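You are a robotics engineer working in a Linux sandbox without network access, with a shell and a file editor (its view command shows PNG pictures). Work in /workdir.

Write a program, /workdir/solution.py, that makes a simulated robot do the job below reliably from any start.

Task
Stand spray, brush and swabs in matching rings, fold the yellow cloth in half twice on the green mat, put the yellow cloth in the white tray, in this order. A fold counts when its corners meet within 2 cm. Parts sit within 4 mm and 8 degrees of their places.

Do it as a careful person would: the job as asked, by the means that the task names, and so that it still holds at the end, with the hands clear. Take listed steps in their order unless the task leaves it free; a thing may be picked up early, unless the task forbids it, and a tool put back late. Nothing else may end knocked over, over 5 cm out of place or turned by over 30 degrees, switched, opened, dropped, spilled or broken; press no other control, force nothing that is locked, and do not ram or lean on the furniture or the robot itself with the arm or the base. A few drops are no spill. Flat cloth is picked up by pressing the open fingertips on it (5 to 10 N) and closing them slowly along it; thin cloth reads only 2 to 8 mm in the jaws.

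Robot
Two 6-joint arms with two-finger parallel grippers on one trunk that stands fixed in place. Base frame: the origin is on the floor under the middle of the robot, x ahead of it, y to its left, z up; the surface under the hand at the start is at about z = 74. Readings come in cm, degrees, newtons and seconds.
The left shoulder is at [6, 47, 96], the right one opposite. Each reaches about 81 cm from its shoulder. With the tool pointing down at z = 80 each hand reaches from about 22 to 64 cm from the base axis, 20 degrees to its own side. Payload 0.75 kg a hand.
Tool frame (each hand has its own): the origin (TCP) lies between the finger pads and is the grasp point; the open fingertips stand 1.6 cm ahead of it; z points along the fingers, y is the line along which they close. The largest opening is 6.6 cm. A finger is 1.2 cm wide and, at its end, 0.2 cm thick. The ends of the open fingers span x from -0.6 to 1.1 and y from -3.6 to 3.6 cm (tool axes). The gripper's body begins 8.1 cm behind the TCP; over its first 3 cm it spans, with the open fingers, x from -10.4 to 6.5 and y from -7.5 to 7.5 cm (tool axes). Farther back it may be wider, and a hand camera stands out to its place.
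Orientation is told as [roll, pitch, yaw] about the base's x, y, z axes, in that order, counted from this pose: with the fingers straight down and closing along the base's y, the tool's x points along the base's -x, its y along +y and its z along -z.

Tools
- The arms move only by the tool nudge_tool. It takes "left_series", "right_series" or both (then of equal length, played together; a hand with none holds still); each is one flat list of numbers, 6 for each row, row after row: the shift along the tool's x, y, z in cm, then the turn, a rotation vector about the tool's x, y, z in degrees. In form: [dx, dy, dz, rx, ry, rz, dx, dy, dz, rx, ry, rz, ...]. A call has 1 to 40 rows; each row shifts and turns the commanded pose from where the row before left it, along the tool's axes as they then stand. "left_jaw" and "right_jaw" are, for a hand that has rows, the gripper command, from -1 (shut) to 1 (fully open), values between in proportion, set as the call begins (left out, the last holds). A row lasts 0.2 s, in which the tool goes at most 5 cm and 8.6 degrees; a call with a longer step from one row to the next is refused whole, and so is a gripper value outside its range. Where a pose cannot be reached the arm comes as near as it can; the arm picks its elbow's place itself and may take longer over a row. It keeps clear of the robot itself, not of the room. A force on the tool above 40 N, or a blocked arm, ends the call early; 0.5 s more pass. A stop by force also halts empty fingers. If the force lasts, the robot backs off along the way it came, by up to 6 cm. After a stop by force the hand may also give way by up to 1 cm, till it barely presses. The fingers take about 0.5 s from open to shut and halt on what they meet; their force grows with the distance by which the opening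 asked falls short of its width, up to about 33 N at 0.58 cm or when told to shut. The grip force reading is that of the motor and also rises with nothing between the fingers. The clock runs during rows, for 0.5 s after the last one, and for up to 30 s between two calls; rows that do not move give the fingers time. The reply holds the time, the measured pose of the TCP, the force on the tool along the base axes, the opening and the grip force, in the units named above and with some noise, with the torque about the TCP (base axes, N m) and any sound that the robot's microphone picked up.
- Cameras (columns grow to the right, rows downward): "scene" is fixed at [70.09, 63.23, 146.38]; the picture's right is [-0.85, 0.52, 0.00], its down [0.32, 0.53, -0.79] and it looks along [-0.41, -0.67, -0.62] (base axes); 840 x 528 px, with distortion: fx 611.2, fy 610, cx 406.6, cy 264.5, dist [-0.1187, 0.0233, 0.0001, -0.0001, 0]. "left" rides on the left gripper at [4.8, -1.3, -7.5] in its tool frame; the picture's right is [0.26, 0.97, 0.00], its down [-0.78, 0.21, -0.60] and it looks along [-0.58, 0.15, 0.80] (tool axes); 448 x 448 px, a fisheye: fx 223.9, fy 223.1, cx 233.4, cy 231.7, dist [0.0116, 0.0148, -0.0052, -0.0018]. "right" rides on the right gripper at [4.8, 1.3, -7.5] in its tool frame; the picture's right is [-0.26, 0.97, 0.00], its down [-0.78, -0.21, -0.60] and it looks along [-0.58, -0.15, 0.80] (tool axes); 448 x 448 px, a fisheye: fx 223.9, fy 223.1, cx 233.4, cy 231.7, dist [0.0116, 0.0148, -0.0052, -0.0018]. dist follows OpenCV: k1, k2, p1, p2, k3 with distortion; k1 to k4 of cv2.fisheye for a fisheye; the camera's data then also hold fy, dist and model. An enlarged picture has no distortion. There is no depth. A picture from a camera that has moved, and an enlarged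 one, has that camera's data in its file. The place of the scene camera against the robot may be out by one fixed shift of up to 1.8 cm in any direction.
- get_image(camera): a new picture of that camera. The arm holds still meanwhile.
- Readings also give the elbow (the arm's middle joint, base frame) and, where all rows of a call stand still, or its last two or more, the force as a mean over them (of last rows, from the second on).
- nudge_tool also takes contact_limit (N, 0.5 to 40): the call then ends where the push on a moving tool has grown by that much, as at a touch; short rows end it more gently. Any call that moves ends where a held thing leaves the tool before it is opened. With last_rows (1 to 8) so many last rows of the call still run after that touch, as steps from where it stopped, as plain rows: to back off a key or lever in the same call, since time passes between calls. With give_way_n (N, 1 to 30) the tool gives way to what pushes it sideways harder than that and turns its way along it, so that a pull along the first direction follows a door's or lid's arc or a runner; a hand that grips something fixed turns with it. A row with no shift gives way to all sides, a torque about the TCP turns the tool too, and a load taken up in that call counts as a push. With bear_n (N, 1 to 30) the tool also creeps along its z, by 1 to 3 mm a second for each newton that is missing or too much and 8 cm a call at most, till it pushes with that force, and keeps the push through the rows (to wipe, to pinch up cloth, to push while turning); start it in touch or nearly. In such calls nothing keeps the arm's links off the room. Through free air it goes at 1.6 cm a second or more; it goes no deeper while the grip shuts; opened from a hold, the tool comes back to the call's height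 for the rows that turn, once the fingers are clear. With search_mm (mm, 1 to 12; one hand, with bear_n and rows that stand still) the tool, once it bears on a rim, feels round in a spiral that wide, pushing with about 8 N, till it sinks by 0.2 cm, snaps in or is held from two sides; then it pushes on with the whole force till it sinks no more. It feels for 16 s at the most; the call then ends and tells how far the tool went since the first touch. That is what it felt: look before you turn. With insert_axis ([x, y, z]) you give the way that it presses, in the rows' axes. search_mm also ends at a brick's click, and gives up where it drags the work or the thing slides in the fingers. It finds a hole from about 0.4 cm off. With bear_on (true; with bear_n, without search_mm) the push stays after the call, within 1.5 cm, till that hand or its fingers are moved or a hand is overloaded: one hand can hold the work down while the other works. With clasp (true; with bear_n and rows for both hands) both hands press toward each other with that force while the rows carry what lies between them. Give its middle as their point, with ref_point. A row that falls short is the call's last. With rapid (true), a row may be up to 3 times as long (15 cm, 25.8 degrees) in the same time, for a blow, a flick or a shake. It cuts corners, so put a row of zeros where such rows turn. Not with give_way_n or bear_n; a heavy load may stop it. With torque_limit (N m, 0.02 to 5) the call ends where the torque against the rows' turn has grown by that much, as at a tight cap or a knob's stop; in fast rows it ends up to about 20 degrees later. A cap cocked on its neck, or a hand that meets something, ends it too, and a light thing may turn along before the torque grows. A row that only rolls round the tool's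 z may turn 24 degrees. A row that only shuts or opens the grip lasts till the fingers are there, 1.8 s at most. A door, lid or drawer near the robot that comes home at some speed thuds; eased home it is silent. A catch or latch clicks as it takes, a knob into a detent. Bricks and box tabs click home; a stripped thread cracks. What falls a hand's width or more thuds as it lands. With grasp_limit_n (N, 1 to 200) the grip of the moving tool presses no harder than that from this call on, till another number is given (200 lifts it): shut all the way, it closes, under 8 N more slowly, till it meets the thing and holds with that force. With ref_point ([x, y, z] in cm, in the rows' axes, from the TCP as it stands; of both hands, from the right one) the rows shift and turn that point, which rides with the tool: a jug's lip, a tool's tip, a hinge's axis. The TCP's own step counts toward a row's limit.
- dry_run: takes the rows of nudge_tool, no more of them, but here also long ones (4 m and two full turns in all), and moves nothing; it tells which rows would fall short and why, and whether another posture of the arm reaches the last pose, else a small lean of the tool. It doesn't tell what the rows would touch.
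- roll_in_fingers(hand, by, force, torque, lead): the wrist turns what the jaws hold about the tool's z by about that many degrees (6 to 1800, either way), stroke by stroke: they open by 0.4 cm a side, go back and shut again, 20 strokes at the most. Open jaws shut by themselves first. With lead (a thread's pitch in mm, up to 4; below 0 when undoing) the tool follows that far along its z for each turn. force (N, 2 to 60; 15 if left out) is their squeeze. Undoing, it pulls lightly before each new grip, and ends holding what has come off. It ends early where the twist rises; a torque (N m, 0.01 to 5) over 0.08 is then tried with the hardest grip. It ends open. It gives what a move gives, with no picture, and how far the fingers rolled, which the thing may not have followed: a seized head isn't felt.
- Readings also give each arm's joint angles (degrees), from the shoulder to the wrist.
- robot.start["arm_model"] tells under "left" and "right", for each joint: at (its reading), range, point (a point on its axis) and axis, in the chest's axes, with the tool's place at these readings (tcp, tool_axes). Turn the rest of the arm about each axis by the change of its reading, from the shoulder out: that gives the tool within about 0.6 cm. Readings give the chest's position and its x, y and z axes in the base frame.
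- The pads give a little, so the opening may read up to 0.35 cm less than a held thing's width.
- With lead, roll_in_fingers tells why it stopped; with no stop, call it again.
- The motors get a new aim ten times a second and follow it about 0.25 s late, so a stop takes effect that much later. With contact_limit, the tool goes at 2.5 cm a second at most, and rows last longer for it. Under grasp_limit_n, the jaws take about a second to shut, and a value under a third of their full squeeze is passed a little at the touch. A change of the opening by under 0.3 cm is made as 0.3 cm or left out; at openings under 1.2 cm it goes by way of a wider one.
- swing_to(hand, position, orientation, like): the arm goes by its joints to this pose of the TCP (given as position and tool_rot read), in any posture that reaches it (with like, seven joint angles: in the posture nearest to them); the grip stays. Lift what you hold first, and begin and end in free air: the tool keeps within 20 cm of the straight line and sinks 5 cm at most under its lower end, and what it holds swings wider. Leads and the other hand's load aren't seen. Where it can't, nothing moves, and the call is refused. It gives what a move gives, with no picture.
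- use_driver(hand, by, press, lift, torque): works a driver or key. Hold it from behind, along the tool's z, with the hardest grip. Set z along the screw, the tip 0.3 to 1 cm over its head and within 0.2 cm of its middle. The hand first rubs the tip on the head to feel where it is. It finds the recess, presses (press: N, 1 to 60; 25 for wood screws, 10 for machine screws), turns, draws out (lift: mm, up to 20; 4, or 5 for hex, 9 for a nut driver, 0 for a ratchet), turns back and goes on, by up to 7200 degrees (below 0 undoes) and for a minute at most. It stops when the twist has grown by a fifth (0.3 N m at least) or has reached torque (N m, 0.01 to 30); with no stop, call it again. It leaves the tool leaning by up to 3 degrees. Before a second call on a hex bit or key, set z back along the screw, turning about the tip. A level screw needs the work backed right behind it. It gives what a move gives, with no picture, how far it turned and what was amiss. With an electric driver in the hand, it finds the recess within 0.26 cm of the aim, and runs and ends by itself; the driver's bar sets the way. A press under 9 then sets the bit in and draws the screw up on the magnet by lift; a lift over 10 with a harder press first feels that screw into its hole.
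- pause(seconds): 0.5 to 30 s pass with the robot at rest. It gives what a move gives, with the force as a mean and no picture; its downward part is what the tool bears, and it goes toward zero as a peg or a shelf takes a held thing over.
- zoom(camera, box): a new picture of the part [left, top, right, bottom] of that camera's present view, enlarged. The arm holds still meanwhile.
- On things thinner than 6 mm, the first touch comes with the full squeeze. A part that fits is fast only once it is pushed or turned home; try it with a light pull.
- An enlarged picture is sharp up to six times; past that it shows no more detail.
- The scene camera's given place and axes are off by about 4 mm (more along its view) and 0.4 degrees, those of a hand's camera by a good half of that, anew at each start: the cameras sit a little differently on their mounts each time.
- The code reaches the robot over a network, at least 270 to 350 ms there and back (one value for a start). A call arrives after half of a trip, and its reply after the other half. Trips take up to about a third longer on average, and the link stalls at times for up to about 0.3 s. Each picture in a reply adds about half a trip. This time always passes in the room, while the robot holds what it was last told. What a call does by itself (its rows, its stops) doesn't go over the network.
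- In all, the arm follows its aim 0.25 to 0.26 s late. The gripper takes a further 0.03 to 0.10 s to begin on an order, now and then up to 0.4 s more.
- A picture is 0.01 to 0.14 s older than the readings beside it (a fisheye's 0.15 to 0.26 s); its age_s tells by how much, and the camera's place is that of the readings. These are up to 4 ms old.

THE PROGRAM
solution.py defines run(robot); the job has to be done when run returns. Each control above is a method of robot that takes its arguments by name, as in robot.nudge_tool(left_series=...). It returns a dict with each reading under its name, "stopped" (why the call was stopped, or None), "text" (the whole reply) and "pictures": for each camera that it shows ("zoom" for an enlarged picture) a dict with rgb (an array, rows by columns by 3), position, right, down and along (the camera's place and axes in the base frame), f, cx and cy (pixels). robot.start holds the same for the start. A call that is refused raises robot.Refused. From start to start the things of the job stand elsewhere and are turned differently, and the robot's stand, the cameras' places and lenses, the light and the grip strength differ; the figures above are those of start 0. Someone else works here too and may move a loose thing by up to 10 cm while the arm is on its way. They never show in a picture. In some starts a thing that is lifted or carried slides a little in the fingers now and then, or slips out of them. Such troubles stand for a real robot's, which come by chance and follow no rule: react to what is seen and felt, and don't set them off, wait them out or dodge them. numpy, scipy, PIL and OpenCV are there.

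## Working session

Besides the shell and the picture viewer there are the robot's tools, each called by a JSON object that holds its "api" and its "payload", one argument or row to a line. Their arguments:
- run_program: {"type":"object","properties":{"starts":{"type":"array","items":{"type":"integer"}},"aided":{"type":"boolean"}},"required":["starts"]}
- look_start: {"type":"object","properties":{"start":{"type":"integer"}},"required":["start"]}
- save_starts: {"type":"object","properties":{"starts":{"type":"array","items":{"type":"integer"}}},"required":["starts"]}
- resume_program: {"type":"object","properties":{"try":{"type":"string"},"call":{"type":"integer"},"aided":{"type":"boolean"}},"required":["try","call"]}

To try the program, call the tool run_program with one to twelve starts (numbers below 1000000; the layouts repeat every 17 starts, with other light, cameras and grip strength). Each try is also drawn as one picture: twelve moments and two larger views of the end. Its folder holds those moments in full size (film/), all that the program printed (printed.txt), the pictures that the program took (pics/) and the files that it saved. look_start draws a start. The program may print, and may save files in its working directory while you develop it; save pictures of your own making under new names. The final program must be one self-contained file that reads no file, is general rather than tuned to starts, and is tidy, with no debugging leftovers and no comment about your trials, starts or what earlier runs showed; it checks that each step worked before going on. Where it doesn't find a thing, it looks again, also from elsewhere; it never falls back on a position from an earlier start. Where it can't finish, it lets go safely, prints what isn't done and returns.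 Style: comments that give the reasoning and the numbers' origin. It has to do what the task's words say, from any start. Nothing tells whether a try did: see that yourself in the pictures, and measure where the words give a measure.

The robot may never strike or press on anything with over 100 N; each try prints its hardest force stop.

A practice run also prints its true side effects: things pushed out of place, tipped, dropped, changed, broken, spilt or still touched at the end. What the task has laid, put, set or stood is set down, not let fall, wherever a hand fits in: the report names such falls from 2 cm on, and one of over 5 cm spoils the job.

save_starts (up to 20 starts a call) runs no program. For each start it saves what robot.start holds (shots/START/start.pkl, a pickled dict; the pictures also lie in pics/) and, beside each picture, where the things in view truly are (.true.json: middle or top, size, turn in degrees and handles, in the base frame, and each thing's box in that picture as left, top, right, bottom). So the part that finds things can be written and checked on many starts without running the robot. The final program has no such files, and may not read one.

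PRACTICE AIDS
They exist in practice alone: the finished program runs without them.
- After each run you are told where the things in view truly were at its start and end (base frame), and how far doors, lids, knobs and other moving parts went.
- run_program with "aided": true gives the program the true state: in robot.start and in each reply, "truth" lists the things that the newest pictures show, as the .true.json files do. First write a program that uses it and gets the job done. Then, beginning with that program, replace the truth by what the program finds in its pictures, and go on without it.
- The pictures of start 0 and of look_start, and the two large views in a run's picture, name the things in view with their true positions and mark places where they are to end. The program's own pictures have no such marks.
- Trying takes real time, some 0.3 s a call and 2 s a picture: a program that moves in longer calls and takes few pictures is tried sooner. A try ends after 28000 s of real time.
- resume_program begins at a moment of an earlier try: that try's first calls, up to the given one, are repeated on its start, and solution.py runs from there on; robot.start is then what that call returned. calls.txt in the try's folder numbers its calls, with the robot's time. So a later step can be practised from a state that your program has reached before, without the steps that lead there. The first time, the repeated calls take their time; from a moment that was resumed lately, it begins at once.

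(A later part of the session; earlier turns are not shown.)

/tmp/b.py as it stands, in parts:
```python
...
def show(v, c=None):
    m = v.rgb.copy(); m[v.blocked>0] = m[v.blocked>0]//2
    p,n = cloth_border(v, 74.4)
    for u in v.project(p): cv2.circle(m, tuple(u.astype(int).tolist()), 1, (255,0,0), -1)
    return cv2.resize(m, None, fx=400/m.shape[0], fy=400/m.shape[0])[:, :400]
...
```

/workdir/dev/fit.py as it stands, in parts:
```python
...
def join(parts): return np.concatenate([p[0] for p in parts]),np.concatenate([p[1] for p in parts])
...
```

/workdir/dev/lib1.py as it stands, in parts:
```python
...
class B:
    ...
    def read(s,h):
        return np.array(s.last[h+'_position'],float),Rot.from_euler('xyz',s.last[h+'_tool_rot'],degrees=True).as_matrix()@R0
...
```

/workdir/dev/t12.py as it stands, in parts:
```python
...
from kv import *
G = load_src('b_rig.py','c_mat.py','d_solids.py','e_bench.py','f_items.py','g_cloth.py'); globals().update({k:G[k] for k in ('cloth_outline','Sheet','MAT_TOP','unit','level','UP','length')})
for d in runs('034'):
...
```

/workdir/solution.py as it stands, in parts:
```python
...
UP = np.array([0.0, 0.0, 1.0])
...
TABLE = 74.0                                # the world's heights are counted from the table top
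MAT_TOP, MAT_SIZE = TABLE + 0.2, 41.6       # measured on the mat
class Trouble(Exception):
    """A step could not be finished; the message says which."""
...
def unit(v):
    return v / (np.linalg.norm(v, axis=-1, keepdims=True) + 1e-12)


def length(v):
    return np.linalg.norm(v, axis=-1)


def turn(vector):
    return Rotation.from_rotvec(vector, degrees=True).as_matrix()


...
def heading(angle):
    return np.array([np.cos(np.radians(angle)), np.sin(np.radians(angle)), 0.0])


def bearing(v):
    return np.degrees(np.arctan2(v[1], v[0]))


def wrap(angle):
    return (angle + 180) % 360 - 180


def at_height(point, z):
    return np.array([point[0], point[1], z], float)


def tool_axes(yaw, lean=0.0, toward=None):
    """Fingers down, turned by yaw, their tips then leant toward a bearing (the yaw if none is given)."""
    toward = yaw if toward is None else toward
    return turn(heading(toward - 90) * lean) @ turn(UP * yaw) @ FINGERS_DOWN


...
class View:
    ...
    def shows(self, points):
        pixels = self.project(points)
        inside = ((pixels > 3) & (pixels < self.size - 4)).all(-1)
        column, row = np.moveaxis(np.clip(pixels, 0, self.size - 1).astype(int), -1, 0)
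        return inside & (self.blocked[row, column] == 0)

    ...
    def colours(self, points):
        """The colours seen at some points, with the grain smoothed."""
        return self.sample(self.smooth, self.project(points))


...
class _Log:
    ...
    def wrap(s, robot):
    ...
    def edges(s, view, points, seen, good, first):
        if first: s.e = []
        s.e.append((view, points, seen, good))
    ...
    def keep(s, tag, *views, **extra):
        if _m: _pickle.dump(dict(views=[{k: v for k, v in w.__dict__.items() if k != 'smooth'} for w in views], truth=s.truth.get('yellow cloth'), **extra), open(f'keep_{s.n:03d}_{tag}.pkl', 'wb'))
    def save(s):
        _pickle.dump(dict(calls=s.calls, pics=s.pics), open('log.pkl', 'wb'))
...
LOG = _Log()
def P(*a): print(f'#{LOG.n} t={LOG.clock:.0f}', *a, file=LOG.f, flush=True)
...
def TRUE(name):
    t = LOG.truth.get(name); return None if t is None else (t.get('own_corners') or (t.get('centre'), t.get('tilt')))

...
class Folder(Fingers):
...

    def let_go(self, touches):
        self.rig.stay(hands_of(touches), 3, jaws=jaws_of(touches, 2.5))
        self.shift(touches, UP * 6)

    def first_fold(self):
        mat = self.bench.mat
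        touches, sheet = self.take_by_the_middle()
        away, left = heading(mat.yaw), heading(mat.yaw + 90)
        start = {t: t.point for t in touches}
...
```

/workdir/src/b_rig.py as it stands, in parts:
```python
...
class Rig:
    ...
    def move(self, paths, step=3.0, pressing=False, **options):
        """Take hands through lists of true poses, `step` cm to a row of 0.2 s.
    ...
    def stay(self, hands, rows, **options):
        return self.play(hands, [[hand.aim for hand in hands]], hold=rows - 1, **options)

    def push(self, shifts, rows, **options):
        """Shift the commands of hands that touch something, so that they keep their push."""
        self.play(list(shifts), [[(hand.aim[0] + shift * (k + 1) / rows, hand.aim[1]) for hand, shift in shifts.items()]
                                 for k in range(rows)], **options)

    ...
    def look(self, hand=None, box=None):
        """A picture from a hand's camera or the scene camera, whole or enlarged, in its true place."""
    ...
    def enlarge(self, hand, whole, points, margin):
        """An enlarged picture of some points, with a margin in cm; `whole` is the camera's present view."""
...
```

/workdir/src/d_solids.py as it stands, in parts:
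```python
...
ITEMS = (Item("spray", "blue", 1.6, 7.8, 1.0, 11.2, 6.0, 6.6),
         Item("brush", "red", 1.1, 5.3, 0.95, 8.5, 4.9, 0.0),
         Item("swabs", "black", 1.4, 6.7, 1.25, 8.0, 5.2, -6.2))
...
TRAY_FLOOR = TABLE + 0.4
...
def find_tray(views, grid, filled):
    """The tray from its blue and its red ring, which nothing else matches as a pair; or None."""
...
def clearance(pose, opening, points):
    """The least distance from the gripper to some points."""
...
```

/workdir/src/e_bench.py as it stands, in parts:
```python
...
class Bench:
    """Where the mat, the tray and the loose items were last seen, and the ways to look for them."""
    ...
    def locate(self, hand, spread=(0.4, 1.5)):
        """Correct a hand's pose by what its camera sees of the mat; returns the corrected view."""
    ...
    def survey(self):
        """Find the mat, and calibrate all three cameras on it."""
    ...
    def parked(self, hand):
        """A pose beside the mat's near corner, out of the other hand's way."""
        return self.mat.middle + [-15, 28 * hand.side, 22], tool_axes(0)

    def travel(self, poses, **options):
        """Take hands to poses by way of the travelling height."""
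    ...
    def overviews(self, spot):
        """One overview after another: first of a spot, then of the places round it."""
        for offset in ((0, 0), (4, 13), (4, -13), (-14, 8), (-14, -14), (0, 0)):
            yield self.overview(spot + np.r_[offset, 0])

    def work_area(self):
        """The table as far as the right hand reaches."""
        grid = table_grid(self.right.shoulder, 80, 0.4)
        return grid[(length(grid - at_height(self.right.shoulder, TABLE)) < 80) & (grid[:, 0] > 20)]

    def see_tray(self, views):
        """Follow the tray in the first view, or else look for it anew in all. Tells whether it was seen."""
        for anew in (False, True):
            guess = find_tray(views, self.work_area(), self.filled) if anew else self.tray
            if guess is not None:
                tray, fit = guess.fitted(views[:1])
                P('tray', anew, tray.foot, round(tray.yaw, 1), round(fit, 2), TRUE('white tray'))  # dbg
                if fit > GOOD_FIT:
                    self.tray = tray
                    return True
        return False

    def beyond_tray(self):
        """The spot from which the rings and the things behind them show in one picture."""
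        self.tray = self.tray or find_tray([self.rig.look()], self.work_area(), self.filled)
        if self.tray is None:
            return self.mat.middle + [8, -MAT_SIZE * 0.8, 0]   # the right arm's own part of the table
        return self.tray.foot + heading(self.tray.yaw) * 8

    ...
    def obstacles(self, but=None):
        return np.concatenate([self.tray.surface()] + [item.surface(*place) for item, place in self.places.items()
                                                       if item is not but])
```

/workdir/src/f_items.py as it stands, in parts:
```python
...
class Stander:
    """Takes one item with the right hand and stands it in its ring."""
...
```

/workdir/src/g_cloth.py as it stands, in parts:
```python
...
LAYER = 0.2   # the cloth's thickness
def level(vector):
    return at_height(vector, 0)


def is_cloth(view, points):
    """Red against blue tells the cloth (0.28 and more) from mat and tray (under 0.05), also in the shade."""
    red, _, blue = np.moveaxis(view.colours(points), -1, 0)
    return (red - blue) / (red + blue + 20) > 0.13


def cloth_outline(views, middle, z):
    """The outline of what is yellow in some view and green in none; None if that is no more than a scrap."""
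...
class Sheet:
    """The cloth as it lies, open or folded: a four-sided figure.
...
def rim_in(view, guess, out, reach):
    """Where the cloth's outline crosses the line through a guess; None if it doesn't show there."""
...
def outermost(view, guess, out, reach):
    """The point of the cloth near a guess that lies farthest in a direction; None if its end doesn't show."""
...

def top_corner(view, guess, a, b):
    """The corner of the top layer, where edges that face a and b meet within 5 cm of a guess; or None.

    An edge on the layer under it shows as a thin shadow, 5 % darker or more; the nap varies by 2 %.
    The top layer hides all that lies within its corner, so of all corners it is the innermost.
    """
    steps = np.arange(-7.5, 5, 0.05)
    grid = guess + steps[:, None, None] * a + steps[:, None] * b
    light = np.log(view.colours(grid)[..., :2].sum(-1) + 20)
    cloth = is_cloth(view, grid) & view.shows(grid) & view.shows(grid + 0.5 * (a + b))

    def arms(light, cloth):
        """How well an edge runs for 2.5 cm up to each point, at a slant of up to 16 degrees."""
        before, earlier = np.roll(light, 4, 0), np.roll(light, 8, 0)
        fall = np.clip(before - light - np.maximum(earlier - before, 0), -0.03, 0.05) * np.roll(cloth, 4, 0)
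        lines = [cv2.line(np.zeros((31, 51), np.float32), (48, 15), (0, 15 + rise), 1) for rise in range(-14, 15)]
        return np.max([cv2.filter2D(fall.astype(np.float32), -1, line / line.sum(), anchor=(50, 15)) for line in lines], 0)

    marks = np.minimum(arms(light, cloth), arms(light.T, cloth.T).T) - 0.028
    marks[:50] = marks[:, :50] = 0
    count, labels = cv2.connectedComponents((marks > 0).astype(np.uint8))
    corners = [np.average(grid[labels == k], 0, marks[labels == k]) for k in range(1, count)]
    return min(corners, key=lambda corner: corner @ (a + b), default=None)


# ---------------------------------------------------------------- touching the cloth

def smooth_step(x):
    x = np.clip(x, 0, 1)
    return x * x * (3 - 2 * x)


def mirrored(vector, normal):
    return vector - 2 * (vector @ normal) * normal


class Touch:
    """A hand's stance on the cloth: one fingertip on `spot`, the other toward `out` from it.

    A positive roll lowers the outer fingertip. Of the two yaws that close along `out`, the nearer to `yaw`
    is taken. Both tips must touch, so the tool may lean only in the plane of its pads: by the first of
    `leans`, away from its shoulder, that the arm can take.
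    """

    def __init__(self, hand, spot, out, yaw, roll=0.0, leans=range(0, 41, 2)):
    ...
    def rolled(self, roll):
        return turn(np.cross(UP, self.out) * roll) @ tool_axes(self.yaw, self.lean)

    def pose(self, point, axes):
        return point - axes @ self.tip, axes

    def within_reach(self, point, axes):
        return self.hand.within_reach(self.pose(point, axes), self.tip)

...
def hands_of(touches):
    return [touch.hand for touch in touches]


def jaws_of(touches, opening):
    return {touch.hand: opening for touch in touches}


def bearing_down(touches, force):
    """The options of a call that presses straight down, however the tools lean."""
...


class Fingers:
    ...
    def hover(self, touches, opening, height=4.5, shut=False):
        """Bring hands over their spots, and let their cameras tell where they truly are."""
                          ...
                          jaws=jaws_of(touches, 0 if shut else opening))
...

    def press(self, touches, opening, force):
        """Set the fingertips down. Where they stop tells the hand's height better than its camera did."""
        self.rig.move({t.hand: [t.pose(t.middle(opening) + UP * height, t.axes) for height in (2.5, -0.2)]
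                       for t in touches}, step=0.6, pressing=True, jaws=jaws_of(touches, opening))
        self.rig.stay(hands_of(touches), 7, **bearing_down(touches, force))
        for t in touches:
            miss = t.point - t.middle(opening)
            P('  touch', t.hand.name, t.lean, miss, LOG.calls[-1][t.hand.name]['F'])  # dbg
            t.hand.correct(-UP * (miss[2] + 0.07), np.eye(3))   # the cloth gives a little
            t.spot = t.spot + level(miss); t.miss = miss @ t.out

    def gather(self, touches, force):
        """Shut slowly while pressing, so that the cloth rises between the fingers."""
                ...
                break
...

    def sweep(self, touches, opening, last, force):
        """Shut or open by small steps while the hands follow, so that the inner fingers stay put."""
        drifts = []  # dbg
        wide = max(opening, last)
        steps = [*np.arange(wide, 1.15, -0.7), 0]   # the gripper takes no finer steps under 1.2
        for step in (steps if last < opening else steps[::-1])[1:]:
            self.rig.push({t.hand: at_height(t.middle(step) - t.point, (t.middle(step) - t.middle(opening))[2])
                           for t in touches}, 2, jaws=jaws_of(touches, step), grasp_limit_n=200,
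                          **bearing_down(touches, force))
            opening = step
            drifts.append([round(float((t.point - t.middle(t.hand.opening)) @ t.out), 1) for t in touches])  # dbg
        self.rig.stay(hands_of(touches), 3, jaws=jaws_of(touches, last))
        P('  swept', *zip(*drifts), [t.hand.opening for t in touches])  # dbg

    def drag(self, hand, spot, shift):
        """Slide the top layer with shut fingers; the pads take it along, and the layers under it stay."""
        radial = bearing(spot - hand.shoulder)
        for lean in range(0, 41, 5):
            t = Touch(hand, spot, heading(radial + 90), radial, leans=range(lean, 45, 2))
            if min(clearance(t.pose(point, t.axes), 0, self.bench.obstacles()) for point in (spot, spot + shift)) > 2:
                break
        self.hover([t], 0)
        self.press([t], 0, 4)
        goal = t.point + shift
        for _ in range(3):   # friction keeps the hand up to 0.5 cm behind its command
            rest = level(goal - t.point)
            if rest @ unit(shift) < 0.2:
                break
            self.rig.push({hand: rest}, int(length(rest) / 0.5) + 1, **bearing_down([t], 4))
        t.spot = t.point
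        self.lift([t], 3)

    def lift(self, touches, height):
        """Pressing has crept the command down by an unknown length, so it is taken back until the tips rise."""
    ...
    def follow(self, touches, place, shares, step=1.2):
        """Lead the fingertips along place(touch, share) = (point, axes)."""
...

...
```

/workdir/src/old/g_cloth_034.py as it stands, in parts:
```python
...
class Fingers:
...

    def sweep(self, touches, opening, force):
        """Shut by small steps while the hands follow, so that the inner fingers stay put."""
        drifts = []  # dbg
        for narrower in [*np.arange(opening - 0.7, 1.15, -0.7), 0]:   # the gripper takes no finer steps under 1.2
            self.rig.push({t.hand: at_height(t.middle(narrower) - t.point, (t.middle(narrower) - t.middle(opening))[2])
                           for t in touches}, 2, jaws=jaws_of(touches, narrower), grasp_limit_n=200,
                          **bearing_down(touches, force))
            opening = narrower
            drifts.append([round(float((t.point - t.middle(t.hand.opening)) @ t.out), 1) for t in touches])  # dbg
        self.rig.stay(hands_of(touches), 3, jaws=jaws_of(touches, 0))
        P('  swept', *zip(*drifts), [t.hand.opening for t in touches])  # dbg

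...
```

```bash
cd /workdir/src; cp h_fold.py old/h_fold_041.py; python3 - <<'E'
s=open('g_cloth.py').read()
a=s.index("def top_corner"); b=s.index("# ---------------------------------------------------------------- touching the cloth")
s=s[:a]+'''def edge_marks(view, guess, out, along):
    """A map round a guess, and on it marks over 0 where an edge that faces `out` runs for 2.5 cm up to the point.

    An edge on the layer under it shows as a thin shadow, 5 % darker or more; the nap varies by 2 %.
    """
    steps = np.arange(-7.5, 5, 0.05)
    grid = guess + steps[:, None, None] * out + steps[:, None] * along
    light = np.log(view.colours(grid)[..., :2].sum(-1) + 20)
    cloth = is_cloth(view, grid) & view.shows(grid) & view.shows(grid + 0.5 * (out + along))
    before, earlier = np.roll(light, 4, 0), np.roll(light, 8, 0)
    fall = np.clip(before - light - np.maximum(earlier - before, 0), -0.03, 0.05) * np.roll(cloth, 4, 0)
    # Lines of 50 steps, at slants of up to 16 degrees.
    lines = [cv2.line(np.zeros((31, 51), np.float32), (48, 15), (0, 15 + rise), 1) for rise in range(-14, 15)]
    marks = np.max([cv2.filter2D(fall.astype(np.float32), -1, line / line.sum(), anchor=(50, 15)) for line in lines], 0)
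    marks[:10] = marks[:, :50] = 0   # here the rolls and the lines leave the map
    return grid, marks - 0.028


def top_corner(view, guess, a, b):
    """The corner of the top layer, where edges that face a and b meet within 5 cm of a guess; or None.

    The top layer hides all that lies within its corner, so of all corners it is the innermost.
    """
    grid, marks = edge_marks(view, guess, a, b)
    marks = np.minimum(marks, edge_marks(view, guess, b, a)[1].T)
    count, labels = cv2.connectedComponents((marks > 0).astype(np.uint8))
    corners = [np.average(grid[labels == k], 0, marks[labels == k]) for k in range(1, count)]
    return min(corners, key=lambda corner: corner @ (a + b), default=None)


def top_falls_short(view, rim, out, along):
    """Whether the top layer's edge shows more than 1.2 cm within the outline."""
    grid, marks = edge_marks(view, rim, out, along)
    offsets = grid - rim
    P('  short', marks[(offsets @ out < -1.2) & (np.abs(offsets @ along) < 0.1)].max().round(3))  # dbg
    return marks[(offsets @ out < -1.2) & (np.abs(offsets @ along) < 0.1)].max() > 0


'''+s[b:]
a=s.index("def mirrored"); b=s.index("class Touch")
s=s[:a]+s[b:]
s=s.replace("; t.miss = miss @ t.out","")
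open('g_cloth.py','w').write(s)
E
cat > h_fold.py <<'E'
def CORNERS(rig, look=True):  # dbg
    if look and LOG.truth: rig.look()  # dbg
    return np.array(TRUE('yellow cloth')) if LOG.truth else np.zeros((4, 3))  # dbg
def STACK(rig, tag, a, look=True):  # dbg
    k = CORNERS(rig, look)[[0, 3, 2, 1]]; d = (k - k[0]) @ np.array([a, np.cross(a, UP), UP]).T  # dbg
    P(tag, 'a', d[1:, 0].round(1), 'b', d[1:, 1].round(1), 'z', d[2:, 2].round(1), 'max %.1f' % max(length(p - q) for p in k for q in k), 'c0', k[0]); return d  # dbg
# ---------------------------------------------------------------- folding the cloth and putting it away

HALF_CLOTH = 16.15   # the cloth is 32.3 cm square
MEET = 2.0           # the task's measure for the corners of a fold
NIP = 3.75           # fingers this far apart raise one ridge; from farther apart it may rise beside their middle


class Folder(Fingers):
    def see(self, layers):
        """The cloth's outline, from both hands' cameras and the scene camera, nearer or higher if need be."""
        bench, rig = self.bench, self.rig
        for ahead, height in ((-5 if layers > 1 else -11, 20), (-14, 28), (2, 24)):
            bench.travel({hand: hand.within_reach((bench.mat.middle + [ahead, 15 * hand.side, height], tool_axes(0)))
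                          for hand in rig.hands}, jaws={hand: 0 for hand in rig.hands}, step=4.0)
            views = [bench.locate(hand) for hand in rig.hands] + [rig.look()]
            outline = cloth_outline(views, bench.mat.middle, MAT_TOP + layers * LAYER)
            if outline is not None:
                LOG.keep('see', *views); P('SEE', layers, Sheet(outline).size, Sheet(outline).middle[:2], round(bearing(Sheet(outline).away), 1))  # dbg
                return Sheet(outline), views
        raise Trouble("the yellow cloth was not found")

    def watch(self, hand, corner):
        """Post a hand's camera over a far corner and a little outside it, from where the layers' edges show."""
        self.bench.travel({hand: hand.within_reach((corner + [5, 6 * hand.side, 16], tool_axes(0)))},
                          jaws={hand: 0}, step=4.0)
        return self.bench.locate(hand)

    # ---- The first fold. The far corners lie at the end of the arms' reach, so the cloth is taken by its
    # middle line instead: it hangs in two equal halves, and is laid down toward the robot.

    def nip_stance(self, hand, corners, rim):
        """The stance across the middle of a side edge, as near to that edge as the things in the tray allow."""
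        along = unit(corners[1] - corners[0])
        out = np.cross(UP, along) * hand.side
        middle = corners.mean(0) + along * 0.25   # the ridge rises this much nearer than the fingers' middle (measured)
        middle = middle + along * V['bias'][hand.side < 0]  # dbg
        for inset in np.arange(1.3, 5, 0.3):
            spot = middle + out * ((rim - middle) @ out - inset) - along * NIP / 2
            t = Touch(hand, at_height(spot, MAT_TOP + LAYER), along, -90 * hand.side)
            room = clearance(t.pose(t.middle(NIP), t.axes), NIP, self.bench.obstacles())
            if room > 1.3:
                break
        P('  stance', hand.name, round(inset, 1), round(room, 1), t.lean)  # dbg
        return t

    def nip(self, hands, sheet):
        """Nip the cloth at its side edges. Returns the touches; None if it doesn't lie where it was seen."""
        sides = [[0, 3] if hand.side > 0 else [1, 2] for hand in hands]
        rims = [sheet.rim(sheet.corners[side].mean(0), sheet.left * hand.side) for hand, side in zip(hands, sides)]
        views = self.hover([self.nip_stance(hand, sheet.corners[side], rim)
                            for hand, side, rim in zip(hands, sides, rims)], NIP, 7.0, shut=True)
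        touches = []
        for hand, side, rim, view in zip(hands, sides, rims, views):
            corners = [outermost(view, sheet.corners[k], sum(sheet.normals[k]), 2.0) for k in side]
            LOG.keep('hover1_' + hand.name, view)  # dbg
            rim = rim_in(view, rim, sheet.left * hand.side, 1.5)
            if rim is None or corners[0] is None or corners[1] is None:
                P('UNSEEN', hand.name, rim, corners)  # dbg
                return None
            touches.append(self.nip_stance(hand, np.array(corners), rim))
        self.press(touches, NIP, 8)   # the task's 5 to 10 N
        self.gather(touches, 8)
        self.lift(touches, 2.0)
        P('NIP', [t.hand.opening for t in touches])  # dbg
        return touches

    def take_by_the_middle(self):
        for _ in range(5):
            sheet, _ = self.see(1)
            touches = self.nip(self.rig.hands, sheet)
            if touches is None:
                continue
            for k in (0, 1, 0, 1):   # an empty hand tries again while the other keeps its hold
                if not touches[k].holds:
                    touches[k], = self.nip([touches[k].hand], sheet) or [touches[k]]
            if all(t.holds for t in touches):
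                return touches
            self.let_go(touches)
        raise Trouble("the cloth could not be picked up")

    def first_fold(self):
        mat = self.bench.mat
        touches = self.take_by_the_middle()
        away, left = heading(mat.yaw), heading(mat.yaw + 90)
        start = {t: t.point for t in touches}
        middle, span = sum(start.values()) / 2, level(start[touches[0]] - start[touches[1]])
        yaw = wrap(bearing(left) - bearing(span))
        # The spine goes 4.3 cm within the mat's near edge, and as far to the right as the mat allows, where
        # the right hand can follow all of it in the second fold.
        laid = mat.middle - away * 16.5 - left * np.clip(mat.middle[1] - 1, 0, 3) + UP * 0.6
        # Each half hangs 13.7 cm below the tips. Setting out 5 cm beyond that draws both halves out straight.
        hung = laid + away * (13.7 + 5.0) + UP * (13.7 + 2)

        def lifted(t, share):
            return at_height(start[t], start[t][2] + share * (hung - start[t])[2]), t.axes

        def carried(t, share):
            rotation = turn(UP * yaw * share)
            point = middle + (hung - middle) * share + rotation @ span * t.hand.side / 2
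            return at_height(point, hung[2]), rotation @ t.axes

        def lowered(t, share):
            point = hung + level(laid - hung) * share + UP * (laid - hung)[2] * share ** 1.4
            return point + left * length(span) / 2 * t.hand.side, turn(UP * yaw) @ t.axes

        self.follow(touches, lifted, np.linspace(0.2, 1, 5))
        self.follow(touches, carried, np.linspace(0.2, 1, 5), 1.5)
        self.follow(touches, lowered, np.linspace(0, 1, 13)[1:])
        P('LAID', [t.hand.opening for t in touches])  # dbg
        self.let_go(touches)

    def lips_apart(self, sheet, hand, view):
        """How far the corners at a hand's end lie apart across the first fold, and the outline's lip and spine there.

        The longer layer shows half of that; 3.5 cm from the end, where the outline is plain, it shows 0.4 of it.
        """
        out = sheet.left * hand.side
        point = sheet.middle + out * ((sheet.outline @ out).max() - 3.5 - sheet.middle @ out)
        rims = []
        for way in (sheet.away, -sheet.away):
            seen = rim_in(view, sheet.rim(point, way), way, 1.5)
            rims.append(sheet.rim(point, way) if seen is None else seen)
        c = CORNERS(self.rig, False); k = 3 if hand.side > 0 else 2; P('  lips', hand.name, (np.array([sheet.away, sheet.left]) @ (c[k] - c[3 - k])).round(1), 'w', round((rims[0] - rims[1]) @ sheet.away, 1))  # dbg
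        return ((rims[0] - rims[1]) @ sheet.away - HALF_CLOTH) / 0.4, *rims

    def square_up(self):
        """Check the first fold, and slide its top layer to rights where it is too long or too short."""
        for _ in range(5):
            sheet, views = self.see(2)
            ends = {hand: self.lips_apart(sheet, hand, view) for hand, view in zip(self.rig.hands, views)}
            hand = max(ends, key=lambda hand: ends[hand][0])
            apart, lip, spine = ends[hand]
            if apart < 1.4:   # a true fold measures up to 0.7
                return sheet
            close = self.rig.enlarge(hand, self.watch(hand, lip), [lip - sheet.away * 2], 6)
            LOG.image(close.rgb, 'lip')  # dbg
            # The cloth buckles ahead of a finger, so it is always drawn from the side that it is to go to.
            if top_falls_short(close, lip, sheet.away, sheet.left * hand.side):
                spot, shift = lip - sheet.away * (apart + 2.0), sheet.away * apart
            else:
                spot, shift = spine + sheet.away * (apart + 3.0), -sheet.away * apart
            P('DRAG1', hand.name, round(shift @ sheet.away, 1))  # dbg
            self.drag(hand, at_height(spot, MAT_TOP + 2 * LAYER), shift)
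        raise Trouble("the corners of the first fold don't meet")

    # ---- The second fold. The right hand takes the right end of the spine, where it gets both layers. It
    # turns that corner over along a diagonal, and then swings it round to the left end of the spine, so that
    # the crease rolls on to the middle line and the free corners follow, drawn out flat.

    def pinch(self, hand, find_rim, rim, out, depth, layers, roll, force):
        """Pinch all layers at a folded edge: one fingertip pins them, the other sweeps in over the mat.

        Returns the touch; None if the edge isn't where it was seen, or wasn't caught.
        """
        z = MAT_TOP + layers * LAYER * 0.8
        opening = (depth + 1.2) / np.cos(np.radians(roll))   # the outer tip lands 1.2 cm beside the cloth
        t = Touch(hand, at_height(rim - out * depth, z), out, 0, roll)
        view, = self.hover([t], opening)
        seen = find_rim(view)
        LOG.keep('hover_' + hand.name, view); P('  rim', None if seen is None else (seen - rim)[:2])  # dbg
        if seen is None:
            return None
        t.spot = at_height(seen - out * depth, z)
        self.press([t], opening, force)
        self.sweep([t], opening, force)
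        self.lift([t], 1.0)
        P('PINCHED', t.lean, hand.opening, 'd %.1f' % ((seen - t.spot) @ out))  # dbg
        return t if t.holds else None

    def second_fold(self):
        rig = self.rig
        for _ in range(4):
            sheet = self.square_up()
            a, b = sheet.left, sheet.away
            spine = sheet.rim(sheet.middle, -b)
            left_end, right_end = (spine + a * ((sheet.rim(spine + b * 4, way) - spine) @ a) for way in (a, -a))
            out = -unit(a + b)

            def corner(view):
                """Where the two edges cross, less the 0.5 cm by which the cloth is rounded off there."""
                side, near = rim_in(view, right_end + b * 3.5, -a, 1.5), rim_in(view, right_end + a * 3.5, -b, 1.5)
                return None if side is None or near is None else side + b * ((near - side) @ b) - out * 0.5

            whole = self.watch(rig.left, sheet.corners[3])
            bottom = outermost(rig.enlarge(rig.left, whole, [sheet.corners[3]], 6), sheet.corners[3], a + b, 2.0)
            t = None if bottom is None else self.pinch(rig.right, corner, right_end - out * 0.5, out, 2.9, 2, 10, 7)
            if t:
                break
        else:
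            raise Trouble("the cloth could not be gripped for the second fold")

        def top_offset():
            """Where the top corner lies from the bottom one; None if it doesn't show."""
            close = rig.enlarge(rig.left, whole, [bottom], 6.5)
            top = top_corner(close, bottom - a, a, b)
            LOG.keep('top', close, bottom=bottom); LOG.image(close.rgb, 'top'); STACK(rig, 'TOP', a); P('  top', None if top is None else np.round([(top - bottom) @ a, (top - bottom) @ b], 1))  # dbg
            return None if top is None else level(top - bottom)

        # The layer under the top one ends up 1.5 cm farther out, as it takes the inner way round the fold, and
        # the layer over the bottom one lies 0.7 cm farther in. Aiming the top corner short centres all four.
        aim = -a * 1.1
        axes = self.swing(t, level(left_end + right_end) / 2, a, b)
        for _ in range(3):
            offset = top_offset()
            if offset is None or length(offset - aim) < 0.35:
                break
            # The top half pivots at the crease's far end: what the corner lies too far away, a turn takes back.
            miss = offset - aim
            axes = turn(-UP * np.degrees(miss @ b / HALF_CLOTH)) @ axes
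            rig.move({t.hand: [t.within_reach(at_height(t.point - miss - a * (miss @ b), SWING_END), axes)]},
                     step=0.5, hold=1)
        if not t.holds:
            raise Trouble("the cloth slipped out of the fingers in the second fold")
        rig.move({t.hand: [t.within_reach(at_height(t.point, MAT_TOP + 1.8), axes)]}, step=0.5)
        self.let_go([t])
        for _ in range(3):
            offset = top_offset()
            if offset is None:
                whole = self.watch(rig.left, bottom + a * 2 + b * 3)
            elif length(offset - aim) > 1.0 and max(length(offset), length(offset - 2 * aim)) > MEET:
                P('DRAG2')  # dbg
                self.drag(rig.left, at_height(bottom + offset - (a + b) * 3.5, MAT_TOP + 4 * LAYER), aim - offset)
                whole = self.watch(rig.left, bottom)
            else:
                P('FOLD2')  # dbg
                return
        raise Trouble("the corners of the second fold were not seen to meet")

    def swing(self, t, hinge, a, b):
        """Turn the gripped corner over and swing it round the middle of the spine. Returns the hand's last axes."""
        grip, low, high = level(t.spot), t.point[2], MAT_TOP + 2.3   # the tips keep the pinched corner over the cloth

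        def image(angle):
            """The grip mirrored in a crease at an angle to the middle line, with slack at first and a pull at last."""
            normal = turn(-UP * angle) @ a
            return grip + normal * (2 * (hinge - grip) @ normal + np.interp(angle, [0, 45], [0.8, -1.0]))

        def over(t, x):
            share = (1 - np.cos(np.pi * x)) / 2
            height = low + (high - low) * share + 6 * np.sin(np.pi * x)
            return grip + (image(45) - grip) * share + UP * height, t.rolled(t.roll * (1 - share))

        def swung(t, angle):
            height = high + (SWING_END - high) * smooth_step((20 - angle) / 14)
            return image(angle) + UP * height, turn(UP * (90 - 2 * angle)) @ t.rolled(0)

        # It stops 3 degrees early: cloth can be drawn on to its place, but not pushed back.
        self.follow([t], over, np.linspace(0.05, 1, 20))
        self.follow([t], swung, np.linspace(43, 3, 20))
        return swung(t, 3)[1]

    # ---- Into the tray. A folded cloth that hangs falls open, so it is drawn by its last fold, which holds
    # all four layers: along the mat, over the tray's wall and down into the well.

    def put_in_tray(self):
        bench, rig, hand = self.bench, self.rig, self.rig.right
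        for _ in range(4):
            sheet, _ = self.see(4)
            bench.travel({rig.left: bench.parked(rig.left)}, step=4.0)
            bench.find_tray()
            out, extent = -sheet.left, sheet.outline @ sheet.away
            rim = sheet.rim(sheet.middle + sheet.away * ((extent.max() + extent.min()) / 2 - sheet.middle @ sheet.away), out)
            # A steep roll gets the outer finger under the stack, so that no layer is drawn in more than the others.
            t = self.pinch(hand, lambda view: rim_in(view, rim, out, 2.0), rim, out, 1.3, 4, 40, 4)
            if t:
                break
        else:
            raise Trouble("the folded cloth could not be gripped")
        STACK(rig, 'GRIPPED', -out)  # dbg
        if not bench.see_tray([rig.look(), rig.look(hand)], anew=False):
            P('TRAY UNSEEN')  # dbg
        self.draw_in(t)
        self.let_go([t])
        STACK(rig, 'TRAY', heading(bench.tray.yaw + 90))  # dbg
        if LOG.truth: P('well', (np.array(LOG.truth['yellow cloth']['centre']) - bench.tray.well)[:2], 'top', LOG.truth['yellow cloth']['top_z'], 'tray moved', (np.array(TRUE('white tray')[0]) - bench.tray.middle)[:2])  # dbg
        self.check_in_tray()

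    def draw_in(self, t):
        tray = self.bench.tray
        onward = heading(tray.yaw - 90)
        end = at_height(tray.well + onward * 6.3, TRAY_FLOOR + 1.0)   # half the folded cloth, less what is gripped
        # The cloth trails its grip like a cart whose axle lies 11 cm behind. That point is led along a smooth
        # curve, which ends square to the well; the hand keeps ahead of it along the tangent.
        trail, landing = 11, 5
        first, last = level(t.spot - t.out * trail), level(end - onward * (trail + landing))
        third = length(last - first) / 3
        knots = np.array([first, first + t.out * third, last - onward * third, last])

        def axes(way, share):
            """The roll goes over to -12 degrees, which keeps the outer finger off the tray's far wall."""
            roll = t.roll * (1 - share) - 12 * share
            return (turn(UP * wrap(bearing(way) - bearing(t.out))) @ turn(np.cross(UP, t.out) * roll)
                    @ tool_axes(t.yaw, t.lean * (1 - share)))

        def drawn(t, x):
            weights = np.array([(1 - x) ** 2, 2 * x * (1 - x), x * x])
            way = unit(weights @ np.diff(knots, axis=0))
            point = weights @ (knots[:3] + x * np.diff(knots, axis=0))
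            return at_height(point + way * trail, MAT_TOP + 3 + 4 * smooth_step(x / 0.6)), axes(way, x)

        def landed(t, x):
            return end - onward * landing * (1 - x) + UP * (MAT_TOP + 7 - end[2]) * (1 - x ** 1.4), axes(onward, 1)

        self.follow([t], drawn, np.linspace(0, 1, 21), 1.0)
        self.follow([t], landed, np.linspace(0.2, 1, 5), 1.0)

    def check_in_tray(self):
        bench, rig, hand = self.bench, self.rig, self.rig.right
        a, b = heading(bench.tray.yaw + 90), heading(bench.tray.yaw)
        corner = at_height(bench.tray.well + (a + b) * 8, TRAY_FLOOR + 0.5)
        bench.travel({hand: hand.within_reach((at_height(corner + b * 2 - a * 3, TABLE + 20), tool_axes(0)))}, jaws={hand: 0})
        view = bench.locate(hand)
        close = rig.enlarge(hand, view, [corner - a - b], 6)
        LOG.image(close.rgb, 'TRAY'); LOG.keep('TRAY', view, close, rig.look(), guess=corner, well=bench.tray.well)  # dbg
        top = top_corner(close, corner, a, b)
        rims = [None if top is None else rim_in(close, top - other * 1.5 + out * 1.5, out, 2.5) for out, other in ((a, b), (b, a))]
        gaps = [0 if rim is None else (rim - top) @ out for rim, out in zip(rims, (a, b))]
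        P('  gaps', top is not None, np.round(gaps, 1))  # dbg


E
python3 - <<'E'
s=open('h_fold.py').read()
s=s.replace("""beside their middle

""","""beside their middle
SWING_END = MAT_TOP + 3.3   # the tips' height at the end of the second fold: over the ridge that the first nip left

""",1)
open('h_fold.py','w').write(s)
s=open('g_cloth.py').read()
a=s.index("    def sweep("); b=s.index("    def drag(")
s=s[:a]+'''    def sweep(self, touches, opening, force):
        """Shut by small steps while the hands follow, so that the inner fingers stay put."""
        for step in [*np.arange(opening - 0.7, 1.15, -0.7), 0]:   # the gripper takes no finer steps under 1.2
            self.rig.push({t.hand: at_height(t.middle(step) - t.point, (t.middle(step) - t.middle(opening))[2])
                           for t in touches}, 2, jaws=jaws_of(touches, step), grasp_limit_n=200,
                          **bearing_down(touches, force))
            opening = step
        self.rig.stay(hands_of(touches), 3, jaws=jaws_of(touches, 0))

'''+s[b:]
s=s.rstrip()+'''

    def let_go(self, touches):
        self.rig.stay(hands_of(touches), 3, jaws=jaws_of(touches, 2.5))
        self.shift(touches, UP * 6)


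'''
open('g_cloth.py','w').write(s)
s=open('e_bench.py').read()
s=s.replace('''    def see_tray(self, views):
        """Follow the tray in the first view, or else look for it anew in all. Tells whether it was seen."""
        for anew in (False, True):
            guess = find_tray(views, self.work_area(), self.filled) if anew else self.tray''','''    def find_tray(self):
        if not any(self.see_tray(views) for views in self.overviews(self.beyond_tray())):
            raise Trouble("the white tray was not found")

    def see_tray(self, views):
        """Follow the tray in the first view, or else look for it anew in all. Tells whether it was seen."""
        for anew in (False, True):
            guess = find_tray(views, self.work_area(), self.filled) if anew else self.tray''')
open('e_bench.py','w').write(s)
s=open('h_fold.py').read()
s=s.replace('''        if not bench.see_tray([rig.look(), rig.look(hand)], anew=False):
            P('TRAY UNSEEN')  # dbg
''','''        if V['look']: sv = rig.look(); hv = rig.look(hand); LOG.keep('gripped', sv, hv, foot=bench.tray.foot, yaw=bench.tray.yaw)  # dbg
''')
open('h_fold.py','w').write(s)
E
cat > z_main.py <<'E'
V = dict(bias=(0, 0), look=1)  # dbg
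# ---------------------------------------------------------------- the job

def run(robot):
    robot = LOG.wrap(robot)  # dbg
    bench = Bench(robot)
    folder = Folder(bench)
    steps = [(f"stand the {item.name} in its ring", Stander(bench, item).run) for item in ITEMS]
    steps += [("fold the cloth in half", folder.first_fold), ("fold it in half again", folder.second_fold),
              ("put it in the tray", folder.put_in_tray)]
    try:
        bench.survey()
        bench.travel({bench.left: bench.parked(bench.left)}, step=4.5)
        while steps:
            steps[0][1]()
            steps.pop(0)
    except (Trouble, robot.Refused) as trouble:
        print(f"Stopped: {trouble}. Not done: {'; '.join(name for name, _ in steps)}.")
        P('Trouble', trouble)  # dbg
    except Exception:  # dbg
        import traceback; P('Error', traceback.format_exc()[-900:].replace('\n', ' '))  # dbg
    LOG.save()  # dbg
E
./mk.sh b_rig.py c_mat.py d_solids.py e_bench.py f_items.py g_cloth.py h_fold.py z_main.py; python3 -m pyflakes ../solution.py 2>/dev/null | head; python3 -c "
print([17*(20+v)+l for v,l in enumerate((0,1,2,3,4,5,6,7,8,9,10,11))])"
```

```text
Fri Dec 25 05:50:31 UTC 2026
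[340, 358, 376, 394, 412, 430, 448, 466, 484, 502, 520, 538]
```

```bash
cd /workdir; ls src; wc -l src/*.py solution.py; python3 -c "import ast;ast.parse(open('/workdir/solution.py').read());print('ok')"; cat src/z_main.py
```

```text
a_base.py
b_rig.py
c_mat.py
d_solids.py
dbg.py
e_bench.py
f_items.py
g_cloth.py
h_fold.py
mk.sh
old
x_all.py
x_nip.py
x_swing.py
z_cloth.py
z_items.py
z_main.py
   168 src/a_base.py
   233 src/b_rig.py
   110 src/c_mat.py
   268 src/d_solids.py
    61 src/dbg.py
   130 src/e_bench.py
   233 src/f_items.py
   265 src/g_cloth.py
   326 src/h_fold.py
   191 src/x_all.py
    31 src/x_nip.py
   156 src/x_swing.py
    12 src/z_cloth.py
    12 src/z_items.py
    22 src/z_main.py
  1816 solution.py
  4034 total
ok
V = dict(bias=(0, 0), look=1)  # dbg
# ---------------------------------------------------------------- the job

def run(robot):
    robot = LOG.wrap(robot)  # dbg
    bench = Bench(robot)
    folder = Folder(bench)
    steps = [(f"stand the {item.name} in its ring", Stander(bench, item).run) for item in ITEMS]
    steps += [("fold the cloth in half", folder.first_fold), ("fold it in half again", folder.second_fold),
              ("put it in the tray", folder.put_in_tray)]
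    try:
        bench.survey()
        bench.travel({bench.left: bench.parked(bench.left)}, step=4.5)
        while steps:
            steps[0][1]()
            steps.pop(0)
    except (Trouble, robot.Refused) as trouble:
        print(f"Stopped: {trouble}. Not done: {'; '.join(name for name, _ in steps)}.")
        P('Trouble', trouble)  # dbg
    except Exception:  # dbg
        import traceback; P('Error', traceback.format_exc()[-900:].replace('\n', ' '))  # dbg
    LOG.save()  # dbg
```

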